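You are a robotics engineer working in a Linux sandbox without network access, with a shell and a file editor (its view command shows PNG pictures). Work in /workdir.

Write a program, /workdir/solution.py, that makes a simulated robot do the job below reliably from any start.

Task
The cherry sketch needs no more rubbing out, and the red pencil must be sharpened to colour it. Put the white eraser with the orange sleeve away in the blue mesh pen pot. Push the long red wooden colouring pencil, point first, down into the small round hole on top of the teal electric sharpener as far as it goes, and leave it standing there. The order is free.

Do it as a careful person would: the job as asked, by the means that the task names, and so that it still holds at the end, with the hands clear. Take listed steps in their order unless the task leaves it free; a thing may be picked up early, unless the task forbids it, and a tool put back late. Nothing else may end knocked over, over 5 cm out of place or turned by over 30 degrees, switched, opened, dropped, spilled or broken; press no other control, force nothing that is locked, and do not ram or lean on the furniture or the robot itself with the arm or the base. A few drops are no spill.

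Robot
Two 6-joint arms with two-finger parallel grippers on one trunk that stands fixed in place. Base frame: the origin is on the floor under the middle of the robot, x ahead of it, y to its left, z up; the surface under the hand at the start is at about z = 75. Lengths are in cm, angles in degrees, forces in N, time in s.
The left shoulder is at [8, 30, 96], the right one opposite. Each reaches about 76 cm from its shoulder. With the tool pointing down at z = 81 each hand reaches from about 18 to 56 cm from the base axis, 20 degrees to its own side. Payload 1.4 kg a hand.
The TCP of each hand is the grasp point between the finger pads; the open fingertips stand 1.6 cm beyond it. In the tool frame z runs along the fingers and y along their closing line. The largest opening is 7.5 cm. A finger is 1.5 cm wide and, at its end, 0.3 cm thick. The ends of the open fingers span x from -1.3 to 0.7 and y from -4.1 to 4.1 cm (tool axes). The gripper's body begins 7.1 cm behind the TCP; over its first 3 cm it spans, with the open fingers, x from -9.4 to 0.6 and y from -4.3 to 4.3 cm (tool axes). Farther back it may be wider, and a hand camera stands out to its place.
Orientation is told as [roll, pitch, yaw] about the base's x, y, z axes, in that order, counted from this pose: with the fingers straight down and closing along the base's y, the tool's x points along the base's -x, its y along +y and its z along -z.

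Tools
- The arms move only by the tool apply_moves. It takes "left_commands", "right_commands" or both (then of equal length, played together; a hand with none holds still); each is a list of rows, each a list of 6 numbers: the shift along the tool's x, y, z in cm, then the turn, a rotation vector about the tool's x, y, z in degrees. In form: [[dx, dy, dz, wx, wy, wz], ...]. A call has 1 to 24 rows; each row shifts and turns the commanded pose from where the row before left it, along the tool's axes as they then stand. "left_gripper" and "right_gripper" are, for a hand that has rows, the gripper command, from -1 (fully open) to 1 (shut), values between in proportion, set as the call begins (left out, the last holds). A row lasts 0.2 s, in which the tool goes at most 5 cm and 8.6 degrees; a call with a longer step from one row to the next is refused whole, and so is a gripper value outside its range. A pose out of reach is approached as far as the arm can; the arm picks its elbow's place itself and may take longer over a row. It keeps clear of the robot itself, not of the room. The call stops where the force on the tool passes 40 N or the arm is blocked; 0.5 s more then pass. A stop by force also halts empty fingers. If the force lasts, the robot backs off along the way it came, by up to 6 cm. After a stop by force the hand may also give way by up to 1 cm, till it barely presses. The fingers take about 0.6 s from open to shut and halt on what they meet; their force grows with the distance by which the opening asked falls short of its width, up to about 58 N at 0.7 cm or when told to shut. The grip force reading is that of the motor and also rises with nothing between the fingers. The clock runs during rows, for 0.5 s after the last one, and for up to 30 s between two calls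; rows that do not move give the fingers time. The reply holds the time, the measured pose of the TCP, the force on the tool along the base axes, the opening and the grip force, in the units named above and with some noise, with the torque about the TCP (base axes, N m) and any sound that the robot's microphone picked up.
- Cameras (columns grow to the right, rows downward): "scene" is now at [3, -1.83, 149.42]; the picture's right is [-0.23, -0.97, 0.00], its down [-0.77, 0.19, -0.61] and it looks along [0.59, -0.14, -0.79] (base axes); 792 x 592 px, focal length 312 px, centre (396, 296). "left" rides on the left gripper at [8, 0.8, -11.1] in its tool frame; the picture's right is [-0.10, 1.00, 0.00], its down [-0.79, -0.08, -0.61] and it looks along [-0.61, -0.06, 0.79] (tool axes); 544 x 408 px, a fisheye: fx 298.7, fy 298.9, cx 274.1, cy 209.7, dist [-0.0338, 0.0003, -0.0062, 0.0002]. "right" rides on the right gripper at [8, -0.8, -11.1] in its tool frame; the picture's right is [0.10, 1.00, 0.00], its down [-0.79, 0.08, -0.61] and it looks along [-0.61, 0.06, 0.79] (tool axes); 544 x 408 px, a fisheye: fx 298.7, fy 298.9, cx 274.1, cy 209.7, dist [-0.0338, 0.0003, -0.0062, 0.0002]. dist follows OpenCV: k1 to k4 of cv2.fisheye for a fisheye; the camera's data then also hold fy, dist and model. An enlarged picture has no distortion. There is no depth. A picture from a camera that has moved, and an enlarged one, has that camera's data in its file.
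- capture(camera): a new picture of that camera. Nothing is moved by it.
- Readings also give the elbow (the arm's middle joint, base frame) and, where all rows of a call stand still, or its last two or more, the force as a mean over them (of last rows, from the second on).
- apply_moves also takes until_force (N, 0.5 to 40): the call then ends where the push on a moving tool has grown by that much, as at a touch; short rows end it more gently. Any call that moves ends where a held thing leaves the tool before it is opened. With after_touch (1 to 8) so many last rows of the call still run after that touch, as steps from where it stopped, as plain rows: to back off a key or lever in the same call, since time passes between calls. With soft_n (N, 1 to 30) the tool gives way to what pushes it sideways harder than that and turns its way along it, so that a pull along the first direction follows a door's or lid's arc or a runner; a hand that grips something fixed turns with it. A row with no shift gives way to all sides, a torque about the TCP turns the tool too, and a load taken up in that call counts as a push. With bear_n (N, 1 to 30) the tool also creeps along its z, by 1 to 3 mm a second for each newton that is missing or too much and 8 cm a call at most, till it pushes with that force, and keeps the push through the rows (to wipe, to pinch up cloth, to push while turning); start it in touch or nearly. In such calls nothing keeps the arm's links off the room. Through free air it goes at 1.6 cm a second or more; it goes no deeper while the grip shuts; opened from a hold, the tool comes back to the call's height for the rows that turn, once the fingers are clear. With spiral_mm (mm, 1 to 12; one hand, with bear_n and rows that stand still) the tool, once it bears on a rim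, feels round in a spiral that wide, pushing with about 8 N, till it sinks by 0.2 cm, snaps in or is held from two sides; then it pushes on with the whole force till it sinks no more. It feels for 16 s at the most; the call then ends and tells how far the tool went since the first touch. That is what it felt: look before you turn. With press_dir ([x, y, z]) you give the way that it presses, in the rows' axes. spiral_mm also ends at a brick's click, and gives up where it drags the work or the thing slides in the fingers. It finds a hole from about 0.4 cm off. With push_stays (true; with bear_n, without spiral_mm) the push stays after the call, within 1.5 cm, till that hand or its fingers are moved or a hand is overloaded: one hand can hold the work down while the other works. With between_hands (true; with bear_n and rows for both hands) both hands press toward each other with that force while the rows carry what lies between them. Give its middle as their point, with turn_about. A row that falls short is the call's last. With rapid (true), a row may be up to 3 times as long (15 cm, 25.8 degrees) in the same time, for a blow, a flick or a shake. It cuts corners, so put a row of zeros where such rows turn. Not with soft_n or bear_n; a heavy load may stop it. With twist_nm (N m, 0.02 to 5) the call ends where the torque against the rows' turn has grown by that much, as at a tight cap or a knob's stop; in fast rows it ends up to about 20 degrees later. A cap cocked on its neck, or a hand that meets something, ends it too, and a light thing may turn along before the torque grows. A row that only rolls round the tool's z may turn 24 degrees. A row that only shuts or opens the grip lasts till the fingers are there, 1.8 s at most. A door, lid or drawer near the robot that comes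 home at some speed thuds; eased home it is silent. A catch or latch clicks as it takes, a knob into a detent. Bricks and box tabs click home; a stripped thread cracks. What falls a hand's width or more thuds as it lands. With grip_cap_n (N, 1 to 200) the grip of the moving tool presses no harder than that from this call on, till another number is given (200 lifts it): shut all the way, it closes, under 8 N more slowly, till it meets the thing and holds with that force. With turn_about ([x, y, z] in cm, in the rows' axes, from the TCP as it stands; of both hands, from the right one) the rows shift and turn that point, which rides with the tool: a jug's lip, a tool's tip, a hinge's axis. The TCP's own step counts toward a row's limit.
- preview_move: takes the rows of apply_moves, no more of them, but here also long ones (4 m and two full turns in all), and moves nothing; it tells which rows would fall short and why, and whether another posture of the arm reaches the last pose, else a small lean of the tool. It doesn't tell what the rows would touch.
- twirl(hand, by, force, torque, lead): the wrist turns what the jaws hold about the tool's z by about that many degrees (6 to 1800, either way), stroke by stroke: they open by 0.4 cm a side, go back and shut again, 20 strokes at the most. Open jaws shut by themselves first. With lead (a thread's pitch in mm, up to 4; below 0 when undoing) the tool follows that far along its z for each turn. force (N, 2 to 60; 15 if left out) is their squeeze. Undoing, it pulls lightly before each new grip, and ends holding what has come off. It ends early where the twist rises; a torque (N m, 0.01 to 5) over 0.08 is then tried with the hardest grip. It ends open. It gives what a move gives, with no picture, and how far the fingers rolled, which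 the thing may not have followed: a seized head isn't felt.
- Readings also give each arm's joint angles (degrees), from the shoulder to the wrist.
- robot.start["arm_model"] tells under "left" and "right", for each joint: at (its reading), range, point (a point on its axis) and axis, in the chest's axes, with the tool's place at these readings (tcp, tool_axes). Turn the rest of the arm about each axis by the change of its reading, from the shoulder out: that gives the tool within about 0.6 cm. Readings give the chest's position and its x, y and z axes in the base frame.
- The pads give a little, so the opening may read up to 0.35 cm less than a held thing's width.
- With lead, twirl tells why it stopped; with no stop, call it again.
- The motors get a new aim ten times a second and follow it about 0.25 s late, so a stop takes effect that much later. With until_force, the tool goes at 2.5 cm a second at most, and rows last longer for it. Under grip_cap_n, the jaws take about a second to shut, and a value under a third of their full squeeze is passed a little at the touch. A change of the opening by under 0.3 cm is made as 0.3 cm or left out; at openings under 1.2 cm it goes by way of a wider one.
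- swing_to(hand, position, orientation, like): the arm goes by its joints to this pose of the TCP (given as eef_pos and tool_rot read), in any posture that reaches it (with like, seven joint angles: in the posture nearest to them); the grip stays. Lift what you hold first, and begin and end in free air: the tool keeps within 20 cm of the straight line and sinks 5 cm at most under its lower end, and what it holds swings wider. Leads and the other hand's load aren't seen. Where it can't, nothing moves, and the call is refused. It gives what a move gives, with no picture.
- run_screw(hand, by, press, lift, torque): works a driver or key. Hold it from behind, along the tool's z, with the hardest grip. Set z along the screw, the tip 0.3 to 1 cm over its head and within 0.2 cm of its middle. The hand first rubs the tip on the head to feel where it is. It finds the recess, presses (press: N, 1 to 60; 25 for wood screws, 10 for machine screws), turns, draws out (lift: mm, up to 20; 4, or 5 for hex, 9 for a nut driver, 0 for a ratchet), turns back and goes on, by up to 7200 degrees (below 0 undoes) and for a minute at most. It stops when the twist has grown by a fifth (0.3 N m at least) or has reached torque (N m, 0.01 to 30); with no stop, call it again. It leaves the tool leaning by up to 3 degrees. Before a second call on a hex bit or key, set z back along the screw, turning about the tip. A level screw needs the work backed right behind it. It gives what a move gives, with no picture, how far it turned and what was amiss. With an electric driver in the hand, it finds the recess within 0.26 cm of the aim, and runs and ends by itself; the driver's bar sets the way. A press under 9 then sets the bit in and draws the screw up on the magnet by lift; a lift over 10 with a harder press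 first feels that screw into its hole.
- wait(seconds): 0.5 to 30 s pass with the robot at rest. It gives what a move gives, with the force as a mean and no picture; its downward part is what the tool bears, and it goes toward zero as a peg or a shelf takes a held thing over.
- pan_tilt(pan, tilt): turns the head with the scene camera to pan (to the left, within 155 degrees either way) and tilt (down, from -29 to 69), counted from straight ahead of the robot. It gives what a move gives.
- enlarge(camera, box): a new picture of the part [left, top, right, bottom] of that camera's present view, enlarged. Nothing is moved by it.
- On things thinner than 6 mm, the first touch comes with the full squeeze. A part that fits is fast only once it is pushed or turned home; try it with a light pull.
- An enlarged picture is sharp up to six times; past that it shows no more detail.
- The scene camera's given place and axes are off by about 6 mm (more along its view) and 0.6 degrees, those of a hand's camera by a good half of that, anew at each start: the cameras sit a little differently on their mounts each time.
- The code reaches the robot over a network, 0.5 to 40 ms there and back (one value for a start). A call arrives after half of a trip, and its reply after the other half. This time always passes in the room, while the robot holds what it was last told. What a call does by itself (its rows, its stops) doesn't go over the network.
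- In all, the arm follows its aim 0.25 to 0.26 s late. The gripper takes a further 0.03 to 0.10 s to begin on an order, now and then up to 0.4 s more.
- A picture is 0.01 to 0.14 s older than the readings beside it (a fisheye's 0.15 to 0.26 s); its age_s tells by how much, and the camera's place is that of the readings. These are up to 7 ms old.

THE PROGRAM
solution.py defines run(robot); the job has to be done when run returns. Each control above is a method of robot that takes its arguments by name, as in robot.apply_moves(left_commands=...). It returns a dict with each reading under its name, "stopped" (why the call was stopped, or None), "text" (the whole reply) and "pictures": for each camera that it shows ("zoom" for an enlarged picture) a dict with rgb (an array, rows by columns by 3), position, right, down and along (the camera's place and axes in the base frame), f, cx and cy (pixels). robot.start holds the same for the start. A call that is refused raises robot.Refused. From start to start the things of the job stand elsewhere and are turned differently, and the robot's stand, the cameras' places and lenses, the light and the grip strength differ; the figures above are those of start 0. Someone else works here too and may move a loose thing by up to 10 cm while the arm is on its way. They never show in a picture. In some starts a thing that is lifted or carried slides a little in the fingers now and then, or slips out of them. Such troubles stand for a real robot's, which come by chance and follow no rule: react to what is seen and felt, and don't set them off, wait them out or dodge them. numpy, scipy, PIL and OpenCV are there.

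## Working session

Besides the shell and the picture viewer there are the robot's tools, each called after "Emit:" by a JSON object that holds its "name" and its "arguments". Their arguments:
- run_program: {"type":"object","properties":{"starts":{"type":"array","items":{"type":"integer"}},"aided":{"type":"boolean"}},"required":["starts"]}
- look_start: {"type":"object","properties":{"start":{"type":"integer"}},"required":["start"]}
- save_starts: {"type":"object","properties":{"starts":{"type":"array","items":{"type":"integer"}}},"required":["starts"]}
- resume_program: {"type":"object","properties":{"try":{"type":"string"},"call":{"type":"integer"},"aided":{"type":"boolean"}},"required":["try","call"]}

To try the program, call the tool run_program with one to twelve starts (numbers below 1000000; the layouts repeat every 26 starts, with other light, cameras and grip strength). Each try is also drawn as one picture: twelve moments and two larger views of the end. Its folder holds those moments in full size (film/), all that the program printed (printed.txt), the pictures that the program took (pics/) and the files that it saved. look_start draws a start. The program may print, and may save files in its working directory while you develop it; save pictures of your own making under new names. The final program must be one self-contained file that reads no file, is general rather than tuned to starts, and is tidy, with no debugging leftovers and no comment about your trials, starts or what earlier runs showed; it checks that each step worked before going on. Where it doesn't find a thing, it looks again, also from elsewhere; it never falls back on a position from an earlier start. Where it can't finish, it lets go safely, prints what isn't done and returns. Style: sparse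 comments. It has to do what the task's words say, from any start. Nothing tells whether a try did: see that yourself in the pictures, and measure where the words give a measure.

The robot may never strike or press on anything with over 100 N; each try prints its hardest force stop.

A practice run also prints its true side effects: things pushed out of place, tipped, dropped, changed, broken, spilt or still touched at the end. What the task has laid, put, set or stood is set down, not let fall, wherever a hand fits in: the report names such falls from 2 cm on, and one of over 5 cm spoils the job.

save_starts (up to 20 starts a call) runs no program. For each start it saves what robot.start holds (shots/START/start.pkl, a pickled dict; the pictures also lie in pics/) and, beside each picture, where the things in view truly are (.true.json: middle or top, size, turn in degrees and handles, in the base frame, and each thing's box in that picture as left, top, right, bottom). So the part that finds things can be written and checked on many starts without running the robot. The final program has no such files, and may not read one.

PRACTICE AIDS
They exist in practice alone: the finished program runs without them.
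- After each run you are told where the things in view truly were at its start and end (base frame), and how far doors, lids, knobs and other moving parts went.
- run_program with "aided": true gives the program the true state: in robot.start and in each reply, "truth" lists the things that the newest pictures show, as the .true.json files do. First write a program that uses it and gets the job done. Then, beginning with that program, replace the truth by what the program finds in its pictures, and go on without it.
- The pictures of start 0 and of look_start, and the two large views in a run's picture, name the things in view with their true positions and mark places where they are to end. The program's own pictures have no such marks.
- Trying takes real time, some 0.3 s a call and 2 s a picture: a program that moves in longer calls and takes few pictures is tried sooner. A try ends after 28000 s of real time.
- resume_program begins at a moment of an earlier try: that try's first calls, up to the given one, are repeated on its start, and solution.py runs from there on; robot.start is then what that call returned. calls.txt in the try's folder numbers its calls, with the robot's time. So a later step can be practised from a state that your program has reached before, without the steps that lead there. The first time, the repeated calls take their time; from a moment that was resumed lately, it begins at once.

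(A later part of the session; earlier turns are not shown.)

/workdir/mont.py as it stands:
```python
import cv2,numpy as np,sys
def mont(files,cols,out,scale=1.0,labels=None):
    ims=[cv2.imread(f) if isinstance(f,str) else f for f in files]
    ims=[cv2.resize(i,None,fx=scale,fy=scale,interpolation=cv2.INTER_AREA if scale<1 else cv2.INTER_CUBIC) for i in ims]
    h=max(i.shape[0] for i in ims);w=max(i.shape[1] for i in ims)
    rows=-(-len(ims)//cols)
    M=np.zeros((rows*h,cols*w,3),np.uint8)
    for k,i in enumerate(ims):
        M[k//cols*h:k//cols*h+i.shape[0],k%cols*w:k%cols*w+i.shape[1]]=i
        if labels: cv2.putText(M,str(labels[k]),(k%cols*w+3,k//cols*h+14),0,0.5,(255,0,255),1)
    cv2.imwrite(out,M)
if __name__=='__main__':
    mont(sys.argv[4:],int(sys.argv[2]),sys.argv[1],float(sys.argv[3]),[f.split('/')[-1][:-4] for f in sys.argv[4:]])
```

View /workdir/v/m1.png

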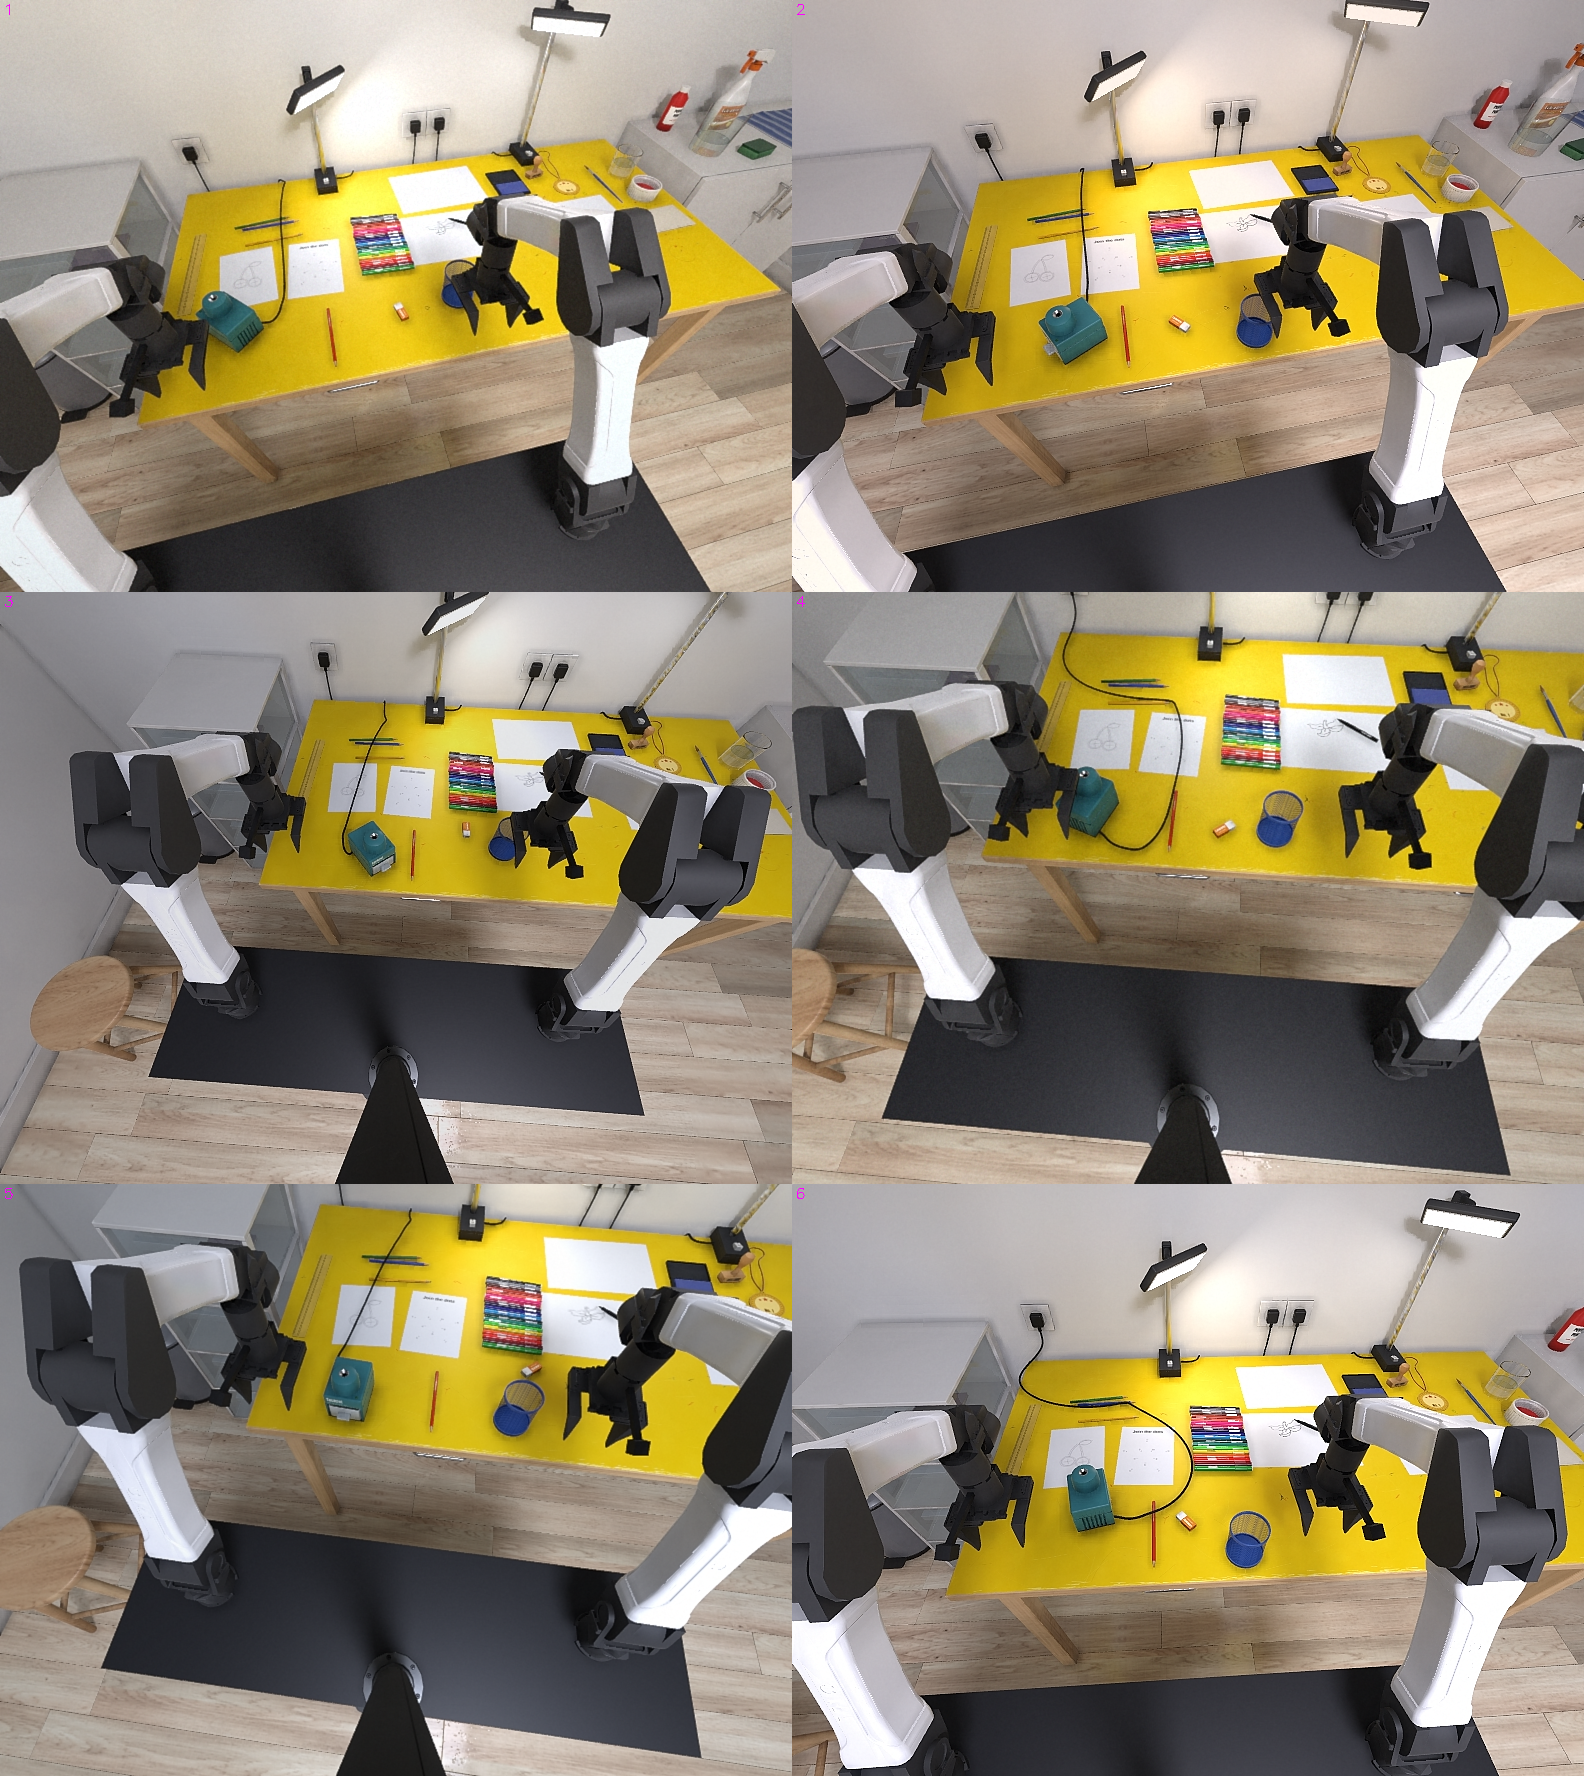

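View /workdir/v/m2.png

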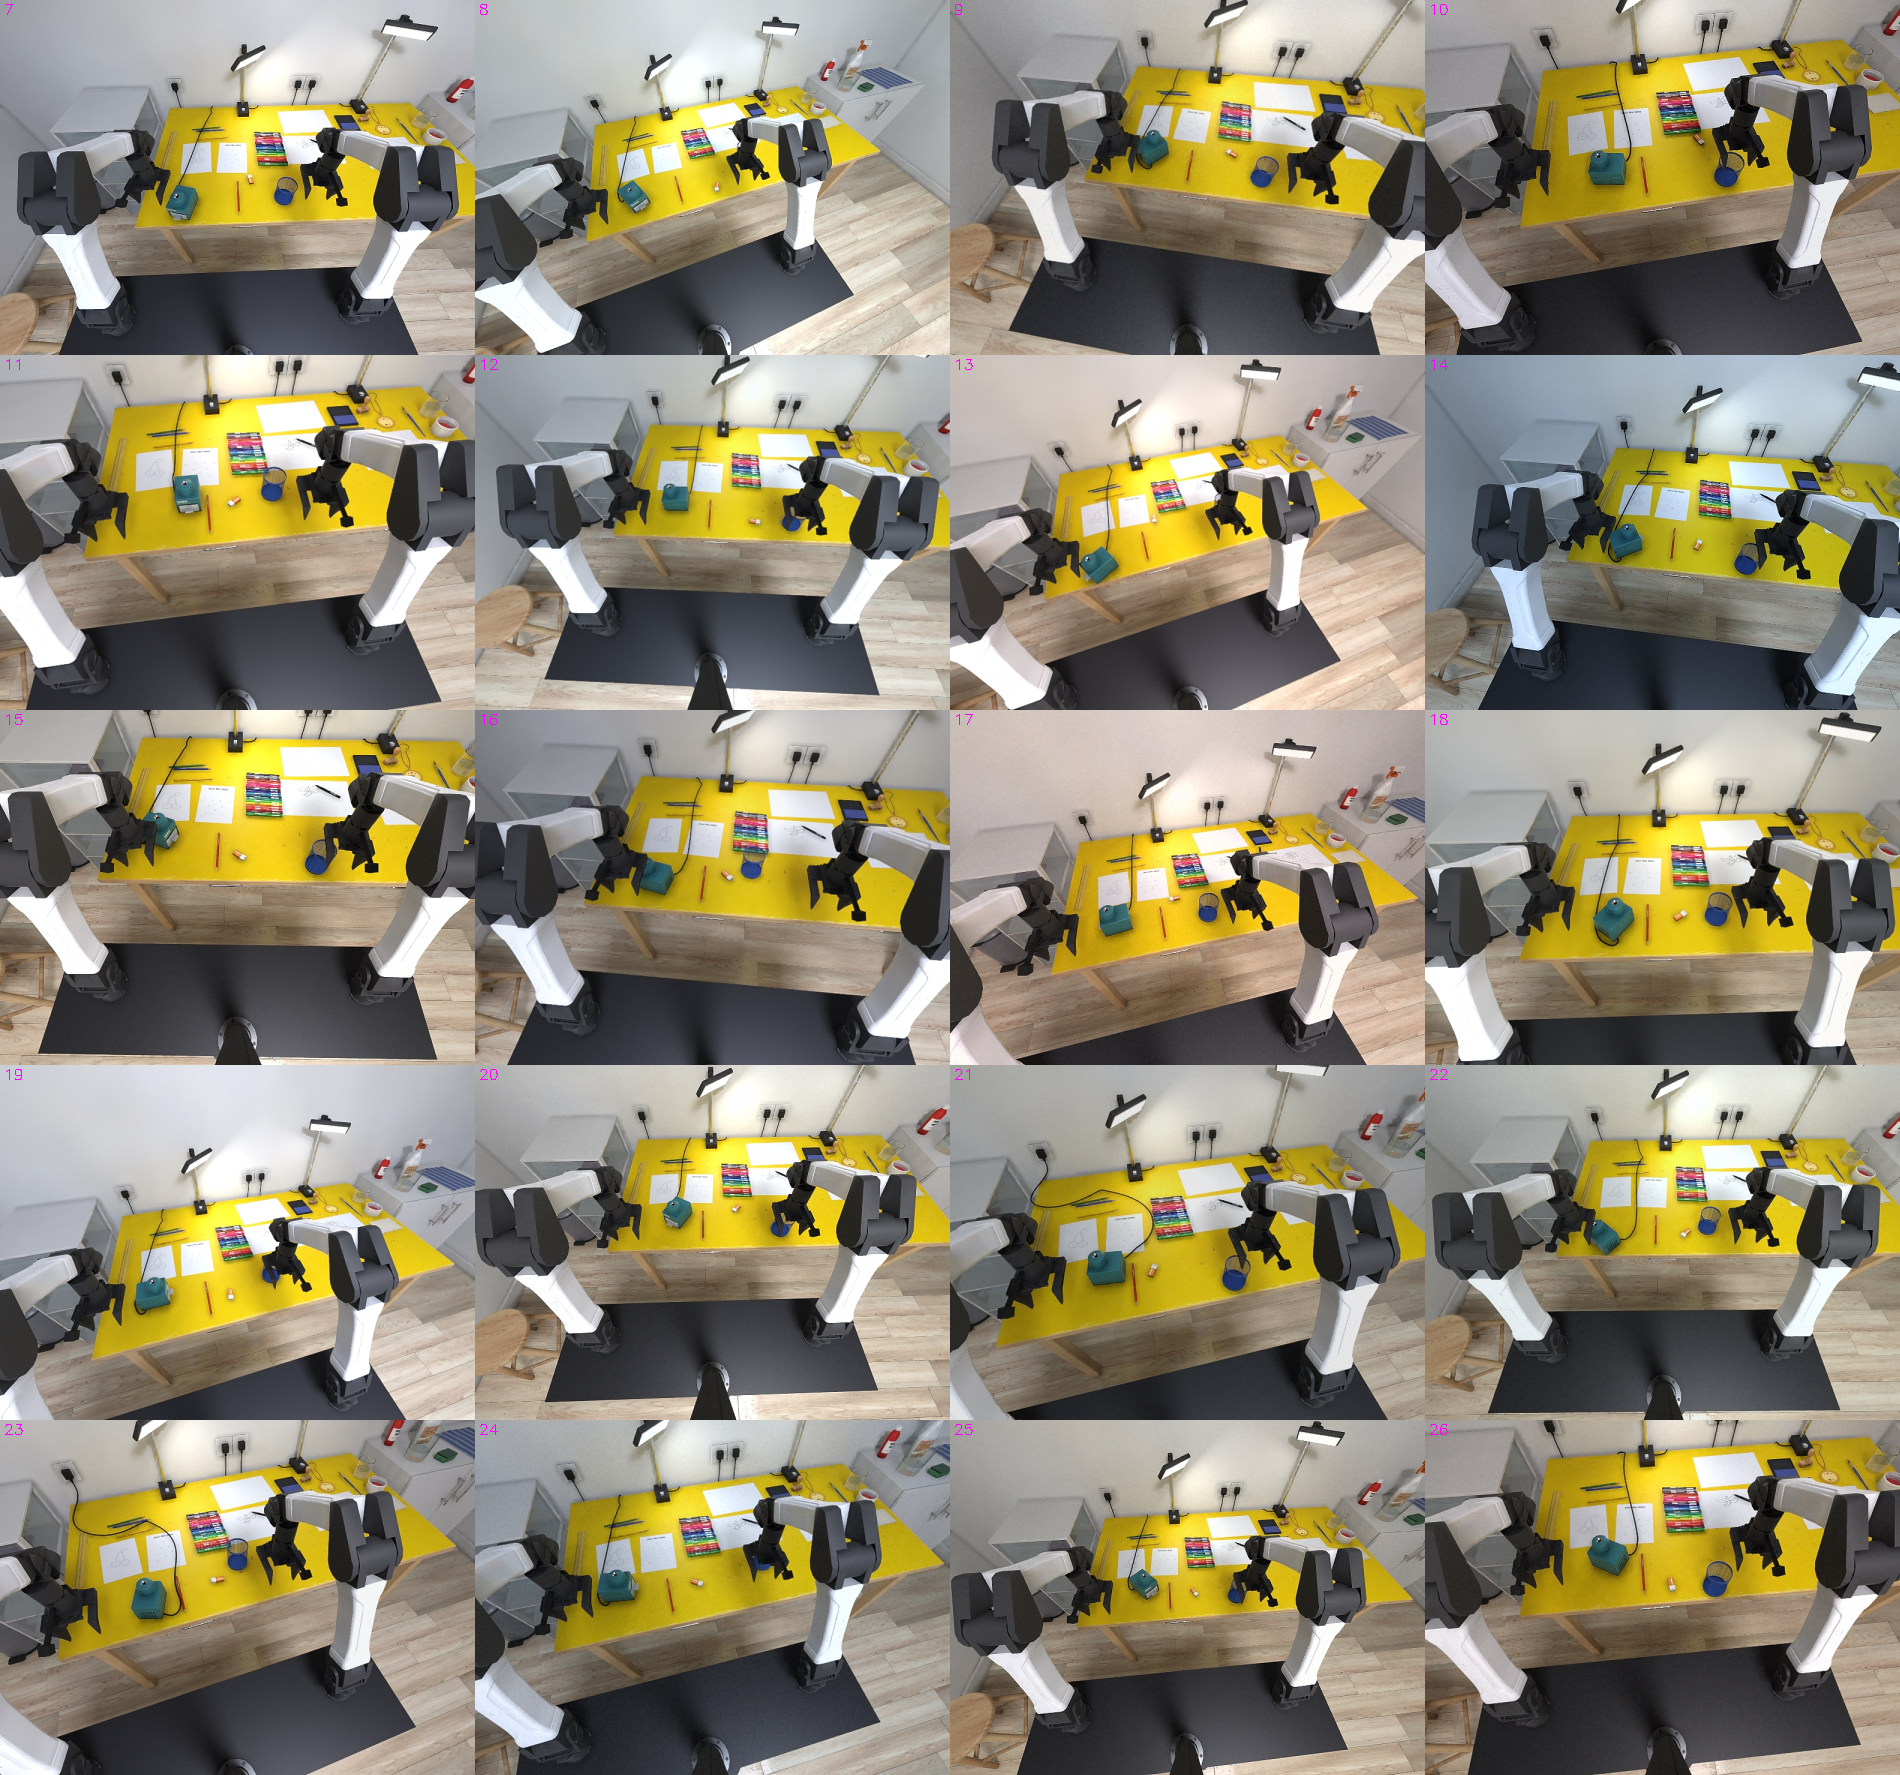

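```bash
cd /workdir; cat > solution.py <<'E'
import numpy as np
def run(robot):
    s=robot.start
    print(s.keys())
    T={t['name']:t for t in s['truth']} if isinstance(s['truth'],list) else s['truth']
    print(s['truth'])
    for n in ('eraser','pen pot','blunt colouring pencil','electric pencil sharpener'):
        p=s['pictures']['scene']
        d=np.array(T[n]['centre'])-p['position']
        u=p['cx']+p['f']*d@p['right']/(d@p['along']);v=p['cy']+p['f']*d@p['down']/(d@p['along'])
        r=robot.enlarge(camera='scene',box=[int(u-50),int(v-40),int(u+50),int(v+40)])
        print({k:(v if k!='pictures' else {c:{a:(b if a!='rgb' else b.shape) for a,b in q.items()} for c,q in v.items()}) for k,v in r.items() if k!='truth'})
    r=robot.enlarge(camera='left',box=[100,100,400,325])
    print({k:(v if k!='pictures' else {c:{a:(b if a!='rgb' else b.shape) for a,b in q.items()} for c,q in v.items()}) for k,v in r.items() if k!='truth'})
    r=robot.preview_move(left_commands=[[0,0,-10,0,0,0],[-15,-20,0,0,0,0],[0,0,0,0,-90,0],[0,0,0,0,0,180]])
    print(r)
    r=robot.apply_moves(left_commands=[[0,0,-4,0,0,0]]*3)
    print({k:(v if k!='pictures' else {c:{a:(b if a!='rgb' else b.shape) for a,b in q.items()} for c,q in v.items()}) for k,v in r.items() if k!='truth'})
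    r=robot.swing_to(hand='left',position=[45,15,100],orientation=[0,0,0])
    print({k:(v if k!='pictures' else {c:{a:(b if a!='rgb' else b.shape) for a,b in q.items()} for c,q in v.items()}) for k,v in r.items() if k!='truth'})
    r=robot.capture(camera='left')
    r=robot.capture(camera='scene')
E
```

```text
(no output)
```

Emit:
{"name": "run_program", "arguments": {"starts": [6], "aided": true}}

```text
start 6: the program crashed; ended at 1 s after 8 calls; force stops 0; side effects: none; picture: runs/003_start6/film.png
truly, at the start (base frame, cm): eraser middle [51.0, -4.4, 75.6], turned 38.0 degrees; pen pot middle [42.8, -16.7, 79.9], turned 101.0 degrees; blunt colouring pencil middle [48.4, 3.0, 75.4], turned -90.0 degrees; sharpener's mouth top [57.4, 17.5, 83.0], turned 102.0 degrees; electric pencil sharpener middle [55.6, 17.1, 80.9], turned 102.0 degrees; felt pen cap middle [66.1, -20.1, 75.6], turned -3.0 degrees; wine felt pen cap middle [67.5, -20.3, 75.6], turned 87.0 degrees; felt pen cap middle [68.9, -20.2, 75.6], turned -3.0 degrees; felt pen middle [66.4, -14.4, 75.6], turned -3.0 degrees; felt pen cap middle [70.2, -20.1, 75.6], turned -3.0 degrees; wine felt pen middle [67.8, -14.5, 75.6], turned 87.0 degrees; felt pen cap middle [71.8, -20.3, 75.6], turned -3.0 degrees; felt pen middle [69.2, -14.4, 75.6], turned -3.0 degrees; lime felt pen cap middle [73.1, -20.4, 75.6], turned -4.0 degrees; pencil sketch of cherries middle [73.5, 23.5, 75.0], its own corners [[62.5, 30.1, 75.0], [63.5, 15.4, 75.0], [84.5, 16.9, 75.0], [83.5, 31.6, 75.0]], 100% lying open; felt pen middle [70.6, -14.4, 75.6], turned -3.0 degrees
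truly, at the end (base frame, cm): eraser middle [51.0, -4.4, 75.6], turned 38.0 degrees; pen pot middle [42.8, -16.7, 79.9], turned 101.0 degrees; blunt colouring pencil middle [48.4, 3.0, 75.4], turned -90.0 degrees; sharpener's mouth top [57.4, 17.5, 83.0], turned 102.0 degrees; electric pencil sharpener middle [55.6, 17.1, 80.9], turned 102.0 degrees; felt pen cap middle [66.1, -20.1, 75.6], turned -3.0 degrees; wine felt pen cap middle [67.5, -20.3, 75.6], turned 87.0 degrees; felt pen cap middle [68.9, -20.2, 75.6], turned -3.0 degrees; felt pen middle [66.4, -14.4, 75.6], turned -3.0 degrees; felt pen cap middle [70.2, -20.1, 75.6], turned -3.0 degrees; wine felt pen middle [67.8, -14.5, 75.6], turned 87.0 degrees; felt pen cap middle [71.8, -20.3, 75.6], turned -3.0 degrees; felt pen middle [69.2, -14.4, 75.6], turned -3.0 degrees; lime felt pen cap middle [73.1, -20.4, 75.6], turned -4.0 degrees; felt pen middle [70.6, -14.4, 75.6], turned -3.0 degrees; felt pen middle [72.1, -14.5, 75.6], turned -3.0 degrees
63.5, 15.4, 75.0], [84.5, 16.9, 75.0], [83.5, 31.6, 75.0]], 'lies_open': 1.0}, {'name': 'felt pen', 'centre': [70.6, -14.4, 75.6], 'size': [1.3, 1.3, 13.9], 'yaw': -3.0, 'tilt': 90, 'foot_top_z': [74.7, 76.6]}], 'pictures': {}}
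{'stopped': None, 'text': "clock: 1.3\nleft_eef_pos: [39.38, 30.23, 100.26]\nleft_tool_rot: [-0.4, 0.2, 0.2]\nleft_force: [-6.1, -0.9, -4.6]\nleft_wrist_torque: [0.02, -0.04, 0.04]\nleft_gripper_width: 7.5\nleft_grip_force: 0.1\nleft_joint angles: [-0.5, 24.7, 0.0, 69.3, 86.2, 89.6, -0.4]\nleft_elbow: [19.0, 30.09, 120.0]\nright_eef_pos: [39.84, -30.23, 88.46]\nright_tool_rot: [-0.4, -0.4, 0.1]\nright_force: [-0.5, 0.1, -0.5]\nright_wrist_torque: [0.02, -0.02, 0.0]\nright_gripper_width: 7.5\nright_grip_force: 0.1\nright_joint angles: [-0.2, 26.8, 0.0, 93.3, 59.6, 90.4, -0.3]\nright_elbow: [19.91, -30.01, 119.59]\nleft joints allow a turn about the tool's z of: [120.0, -120.0]\nchest position: [0.01, -0.01, 96.0]\nchest axes: [[1.0, 0.0, 0.0], [0.0, 1.0, 0.0], [0.0, 0.0, 1.0]]\nhead pan, tilt: [-3.3, 51.3]", 'clock': 1.3, 'left_eef_pos': [39.38, 30.23, 100.26], 'left_tool_rot': [-0.4, 0.2, 0.2], 'left_force': [-6.1, -0.9, -4.6], 'left_wrist_torque': [0.02, -0.04, 0.04], 'left_gripper_width': 7.5, 'left_grip_force': 0.1, 'left_joint angles': [-0.5, 24.7, 0.0, 69.3, 86.2, 89.6, -0.4], 'left_elbow': [19.0, 30.09, 120.0], 'right_eef_pos': [39.84, -30.23, 88.46], 'right_tool_rot': [-0.4, -0.4, 0.1], 'right_force': [-0.5, 0.1, -0.5], 'right_wrist_torque': [0.02, -0.02, 0.0], 'right_gripper_width': 7.5, 'right_grip_force': 0.1, 'right_joint angles': [-0.2, 26.8, 0.0, 93.3, 59.6, 90.4, -0.3], 'right_elbow': [19.91, -30.01, 119.59], "left joints allow a turn about the tool's z of": [120.0, -120.0], 'chest position': [0.01, -0.01, 96.0], 'chest axes': [[1.0, 0.0, 0.0], [0.0, 1.0, 0.0], [0.0, 0.0, 1.0]], 'head pan, tilt': [-3.3, 51.3], 'pictures': {}}
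Traceback (most recent call last):
  File "solution.py", line 19, in run
    r=robot.swing_to(hand='left',position=[45,15,100],orientation=[0,0,0])
Refused: it found no way there; nothing moved
```

```bash
cd /workdir; ls -R runs/003_start6; cat runs/003_start6/calls.txt; python3 - <<'E'
import re
for l in open('runs/003_start6/printed.txt'):
    l=re.sub(r"'truth': \[.*\}\]","TRUTH",l)
    if "'pictures': {'zoom" in l: print(l[:300], '...', l[l.find("'pictures'"):])
    else: print(l[:1500])
E
python3 mont.py v/a.png 3 1 runs/003_start6/pics/*.png
```

```text
runs/003_start6:
calls.txt
film
film.png
pics
printed.txt
solution.py

runs/003_start6/film:
00_0s.png
01_0s.png
02_0s.png
03_0s.png
04_0s.png
05_0s.png
06_1s.png
07_1s.png
08_1s.png
09_1s.png
10_1s.png
11_1s.png

runs/003_start6/pics:
000_left.json
000_left.png
000_right.json
000_right.png
000_scene.json
000_scene.png
001_zoom.json
001_zoom.png
002_zoom.json
002_zoom.png
003_zoom.json
003_zoom.png
004_zoom.json
004_zoom.png
005_zoom.json
005_zoom.png
1 0.1 s enlarge
2 0.1 s enlarge
3 0.1 s enlarge
4 0.1 s enlarge
5 0.1 s enlarge
6 0.2 s preview_move
7 1.3 s apply_moves
dict_keys(['stopped', 'text', 'clock', 'left_eef_pos', 'left_tool_rot', 'left_force', 'left_wrist_torque', 'left_gripper_width', 'left_grip_force', 'left_joint angles', 'left_elbow', 'right_eef_pos', 'right_tool_rot', 'right_force', 'right_wrist_torque', 'right_gripper_width', 'right_grip_force', 'right_joint angles', 'right_elbow', 'chest position', 'chest axes', 'head pan, tilt', 'truth', 'pictures', 'arm_model'])

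[{'name': 'eraser', 'centre': [51.0, -4.4, 75.6], 'size': [5.0, 2.1, 1.2], 'yaw': 38.0, 'tilt': 0, 'foot_top_z': [75.0, 76.2]}, {'name': 'pen pot', 'centre': [42.8, -16.7, 79.9], 'size': [8.0, 8.0, 9.8], 'yaw': 101.0, 'tilt': 0, 'foot_top_z': [75.0, 84.8]}, {'name': 'blunt colouring pencil', 'centre': [48.4, 3.0, 75.4], 'size': [0.8, 0.7, 17.1], 'yaw': -90.0, 'tilt': 90, 'foot_top_z': [75.0, 75.7]}, {'name': "sharpener's mouth", 'top': [57.4, 17.5, 83.0], 'size': [1.0, 1.0], 'yaw': 102.0}, {'name': 'electric pencil sharpener', 'centre': [55.6, 17.1, 80.9], 'size': [8.4, 11.0, 11.8], 'yaw': 102.0, 'tilt': 0, 'foot_top_z': [75.0, 86.8]}, {'name': 'felt pen cap', 'centre': [66.1, -20.1, 75.6], 'size': [1.3, 1.3, 4.4], 'yaw': -3.0, 'tilt': 90, 'foot_top_z': [75.0, 76.3]}, {'name': 'wine felt pen cap', 'centre': [67.5, -20.3, 75.6], 'size': [1.3, 1.3, 4.4], 'yaw': 87.0, 'tilt': 90, 'foot_top_z': [75.0, 76.3]}, {'name': 'felt pen cap', 'centre': [68.9, -20.2, 75.6], 'size': [1.3, 1.3, 4.4], 'yaw': -3.0, 'tilt': 90, 'foot_top_z': [75.0, 76.3]}, {'name': 'felt pen', 'centre': [66.4, -14.4, 75.6], 'size': [1.3, 1.3, 13.9], 'yaw': -3.0, 'tilt': 90, 'foot_top_z': [75.0, 76.3]}, {'name': 'felt pen cap', 'centre': [70.2, -20.1, 75.6], 'size': [1.3, 1.3, 4.4], 'yaw': -3.0, 'tilt': 90, 'foot_top_z': [74.7, 76.6]}, {'name': 'wine felt pen', 'centre': [67.8, -14.5, 75.6], 'size': [1.3, 1.3, 13.9], 'yaw': 87.0, 'tilt': 90, 'foot_top_z': [75.0, 76.3]}, {'name': 'felt pen cap', 'centre': [71.8, 
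{'stopped': None, 'text': '7.40 times; it has an f, cx and cy of its own', '7.40 times; it has an f, cx and cy of its own': '', 'pictures': {'zoom': {'position': array([  3.33,  -0.46, 149.59]), 'right': array([-0.0579, -0.9983,  0.    ]), 'down': array([-0.7789,  0.0452, -0.6255]), 'along': array([ ... 'pictures': {'zoom': {'position': array([  3.33,  -0.46, 149.59]), 'right': array([-0.0579, -0.9983,  0.    ]), 'down': array([-0.7789,  0.0452, -0.6255]), 'along': array([ 0.6245, -0.0362, -0.7802]), 'f': 2781.4, 'cx': 359.0, 'cy': 14.8, 'age_s': 0.033, 'rgb': (592, 792, 3)}}}

{'stopped': None, 'text': '7.40 times; it has an f, cx and cy of its own', '7.40 times; it has an f, cx and cy of its own': '', 'pictures': {'zoom': {'position': array([  3.33,  -0.46, 149.59]), 'right': array([-0.0579, -0.9983,  0.    ]), 'down': array([-0.7789,  0.0452, -0.6255]), 'along': array([ ... 'pictures': {'zoom': {'position': array([  3.33,  -0.46, 149.59]), 'right': array([-0.0579, -0.9983,  0.    ]), 'down': array([-0.7789,  0.0452, -0.6255]), 'along': array([ 0.6245, -0.0362, -0.7802]), 'f': 2781.4, 'cx': -85.0, 'cy': -125.8, 'age_s': 0.02, 'rgb': (592, 792, 3)}}}

{'stopped': None, 'text': '7.40 times; it has an f, cx and cy of its own', '7.40 times; it has an f, cx and cy of its own': '', 'pictures': {'zoom': {'position': array([  3.33,  -0.46, 149.59]), 'right': array([-0.0579, -0.9983,  0.    ]), 'down': array([-0.7789,  0.0452, -0.6255]), 'along': array([ ... 'pictures': {'zoom': {'position': array([  3.33,  -0.46, 149.59]), 'right': array([-0.0579, -0.9983,  0.    ]), 'down': array([-0.7789,  0.0452, -0.6255]), 'along': array([ 0.6245, -0.0362, -0.7802]), 'f': 2781.4, 'cx': 595.8, 'cy': -74.0, 'age_s': 0.016, 'rgb': (592, 792, 3)}}}

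{'stopped': None, 'text': '7.40 times; it has an f, cx and cy of its own', '7.40 times; it has an f, cx and cy of its own': '', 'pictures': {'zoom': {'position': array([  3.33,  -0.46, 149.59]), 'right': array([-0.0579, -0.9983,  0.    ]), 'down': array([-0.7789,  0.0452, -0.6255]), 'along': array([ ... 'pictures': {'zoom': {'position': array([  3.33,  -0.46, 149.59]), 'right': array([-0.0579, -0.9983,  0.    ]), 'down': array([-0.7789,  0.0452, -0.6255]), 'along': array([ 0.6245, -0.0362, -0.7802]), 'f': 2781.4, 'cx': 1069.4, 'cy': 199.8, 'age_s': 0.036, 'rgb': (592, 792, 3)}}}

{'stopped': None, 'text': '1.52 times; it has an f, cx and cy of its own', '1.52 times; it has an f, cx and cy of its own': '', 'pictures': {'zoom': {'position': array([31.66, 31.01, 99.61]), 'right': array([ 0.0949,  0.9955, -0.006 ]), 'down': array([ 0.7839, -0.071 ,  0.6167]), 'along': array([ 0. ... 'pictures': {'zoom': {'position': array([31.66, 31.01, 99.61]), 'right': array([ 0.0949,  0.9955, -0.006 ]), 'down': array([ 0.7839, -0.071 ,  0.6167]), 'along': array([ 0.6135, -0.0632, -0.7872]), 'f': 453.1, 'cx': 325.8, 'cy': 265.8, 'age_s': 0.2, 'rgb': (544, 544, 3)}}}

{'stopped': None, 'text': 'left hand would fall short: row 2, 3, 4 (row 2: joint 4 at its end (1 is at the shoulder); short by 18.0 cm and 0.0 degrees; no clear posture reaches the last pose from here)', 'left hand would fall short': 'row 2, 3, 4 (row 2: joint 4 at its end (1 is at the shoulder); short by 18.0 cm and 0.0 degrees; no clear posture reaches the last pose from here)', TRUTH, 'pictures': {}}

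{'stopped': None, 'text': "clock: 1.3\nleft_eef_pos: [39.38, 30.23, 100.26]\nleft_tool_rot: [-0.4, 0.2, 0.2]\nleft_force: [-6.1, -0.9, -4.6]\nleft_wrist_torque: [0.02, -0.04, 0.04]\nleft_gripper_width: 7.5\nleft_grip_force: 0.1\nleft_joint angles: [-0.5, 24.7, 0.0, 69.3, 86.2, 89.6, -0.4]\nleft_elbow: [19.0, 30.09, 120.0]\nright_eef_pos: [39.84, -30.23, 88.46]\nright_tool_rot: [-0.4, -0.4, 0.1]\nright_force: [-0.5, 0.1, -0.5]\nright_wrist_torque: [0.02, -0.02, 0.0]\nright_gripper_width: 7.5\nright_grip_force: 0.1\nright_joint angles: [-0.2, 26.8, 0.0, 93.3, 59.6, 90.4, -0.3]\nright_elbow: [19.91, -30.01, 119.59]\nleft joints allow a turn about the tool's z of: [120.0, -120.0]\nchest position: [0.01, -0.01, 96.0]\nchest axes: [[1.0, 0.0, 0.0], [0.0, 1.0, 0.0], [0.0, 0.0, 1.0]]\nhead pan, tilt: [-3.3, 51.3]", 'clock': 1.3, 'left_eef_pos': [39.38, 30.23, 100.26], 'left_tool_rot': [-0.4, 0.2, 0.2], 'left_force': [-6.1, -0.9, -4.6], 'left_wrist_torque': [0.02, -0.04, 0.04], 'left_gripper_width': 7.5, 'left_grip_force': 0.1, 'left_joint angles': [-0.5, 24.7, 0.0, 69.3, 86.2, 89.6, -0.4], 'left_elbow': [19.0, 30.09, 120.0], 'right_eef_pos': [39.84, -30.23, 88.46], 'right_tool_rot': [-0.4, -0.4, 0.1], 'right_force': [-0.5, 0.1, -0.5], 'right_wrist_torque': [0.02, -0.02, 0.0], 'right_gripper_width': 7.5, 'right_grip_force': 0.1, 'right_joint angles': [-0.2, 26.8, 0.0, 93.3, 59.6, 90.4, -0.3], 'right_elbow': [19.91, -30.01, 119.59], "left joints allow a turn about the tool's z of": [12
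Traceback (most recent call last):

  File "<frozen runpy>", line 203, in _run_module_as_main

  File "<frozen runpy>", line 88, in _run_code



  File "solution.py", line 19, in run

    r=robot.swing_to(hand='left',position=[45,15,100],orientation=[0,0,0])



           ~~~~~~~~~~~~^^



Refused: it found no way there; nothing moved
```

View /workdir/v/a.png

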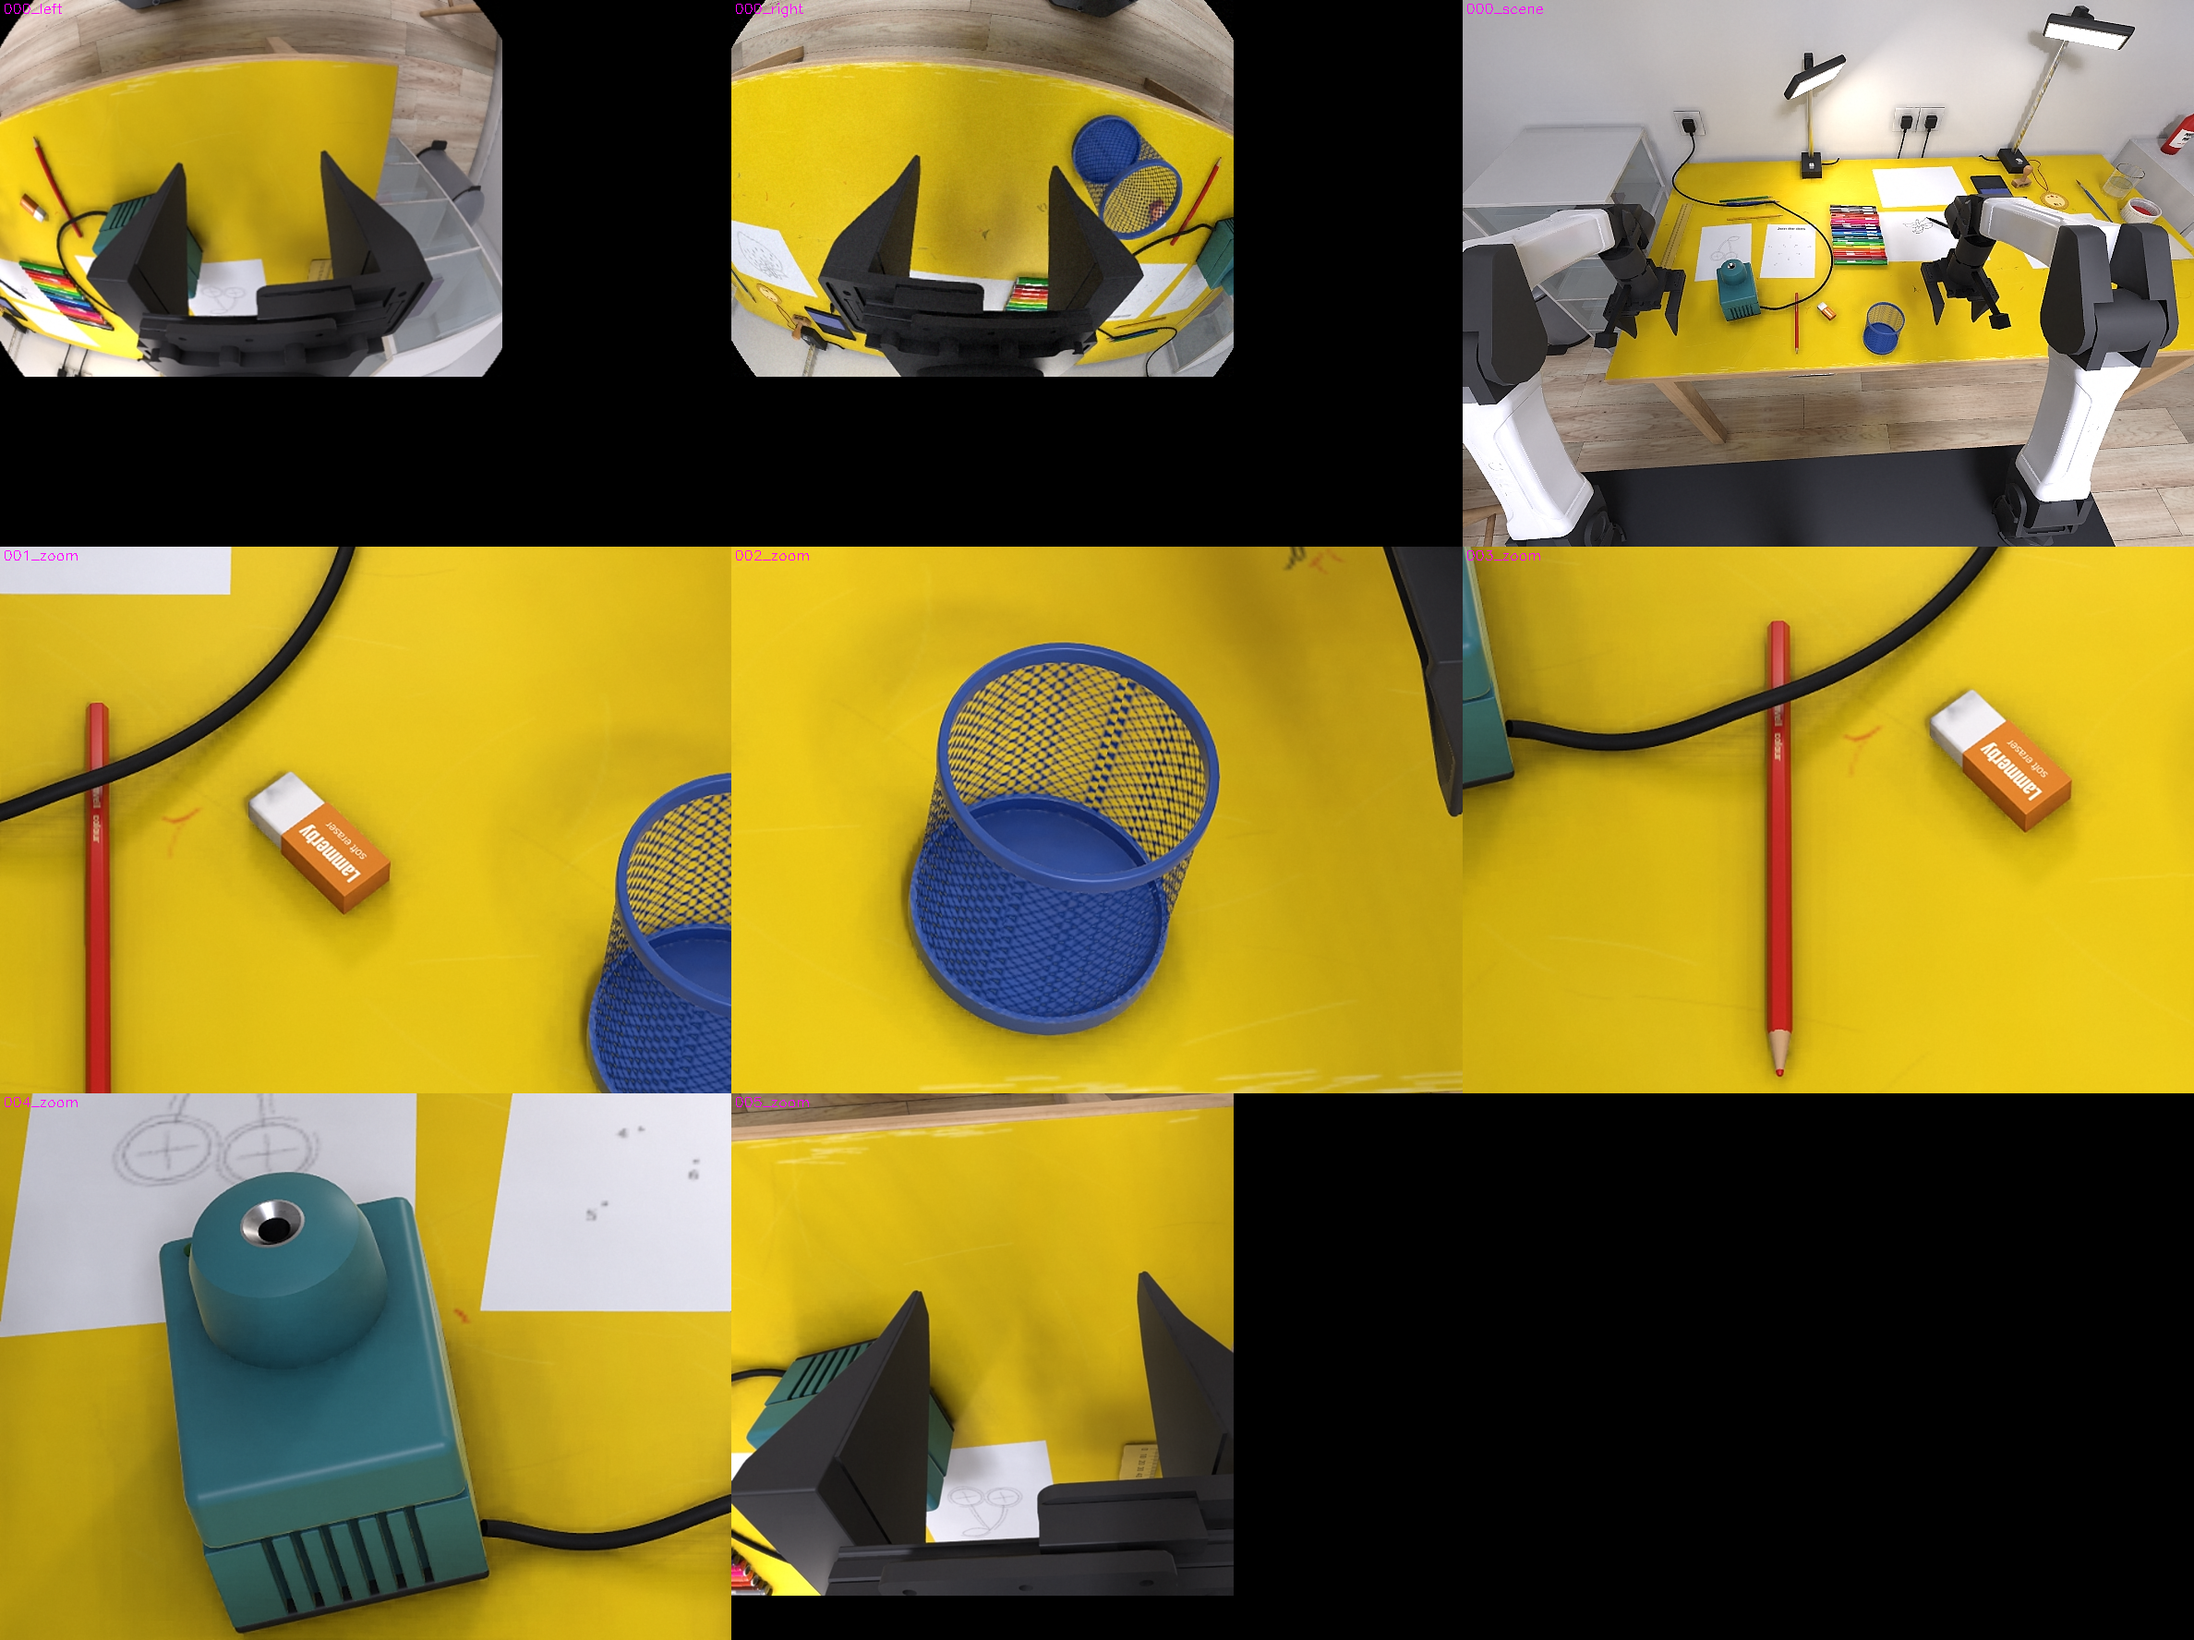

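```bash
cd /workdir; cat > kin.py <<'E'
import numpy as np, pickle
from scipy.spatial.transform import Rotation as Rot
d=pickle.load(open('shots/0/start.pkl','rb'))
def unit(v): v=np.asarray(v,float); return v/np.linalg.norm(v)
for h in ('left','right'):
    m=d['arm_model'][h]
    at=np.array(m['at']);P=np.array(m['point']);A=np.array(m['axis'])
    # bring to q = (0,0,0,0,0,90,0)
    q=np.array([0,0,0,0,0,90,0.])
    R=np.eye(3);t=np.zeros(3)
    for i in range(7):
        if i==2: continue
        print(h,i,np.round(R@P[i]+t,2),np.round(R@A[i],3))
        Ri=Rot.from_rotvec(unit(A[i])*np.radians(q[i]-at[i])).as_matrix()
        t=t+R@(P[i]-Ri@P[i]);R=R@Ri
    print('tcp',np.round(R@m['tcp']+t,2),np.round(R@np.array(m['tool_axes']).T,3))
E
python3 kin.py
```

```text
left 0 [ 6.   30.   -4.09] [ 0.  0. -1.]
left 1 [ 8. 30.  0.] [0. 1. 0.]
left 3 [ 8.  30.  26.4] [ 0.  1. -0.]
left 4 [ 1.99 30.   50.9 ] [0. 1. 0.]
left 5 [-1.95 30.01 58.31] [-1.  0.  0.]
left 6 [ 1.99 30.   61.83] [ 0.  0. -1.]
tcp [ 6.4  30.   74.93] [[ 1.  0. -0.]
 [-0.  1. -0.]
 [-0.  0.  1.]]
right 0 [  6.   -30.    -4.09] [0. 0. 1.]
right 1 [  8. -30.   0.] [0. 1. 0.]
right 3 [  8.   -29.99  26.4 ] [0. 1. 0.]
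right 4 [  2.   -29.99  50.9 ] [ 0.  1. -0.]
right 5 [ -1.95 -30.    58.3 ] [ 1. -0. -0.]
right 6 [  2.   -30.    61.83] [ 0. -0.  1.]
tcp [  6.4  -30.    74.93] [[ 1.  0.  0.]
 [-0.  1. -0.]
 [-0.  0.  1.]]
```

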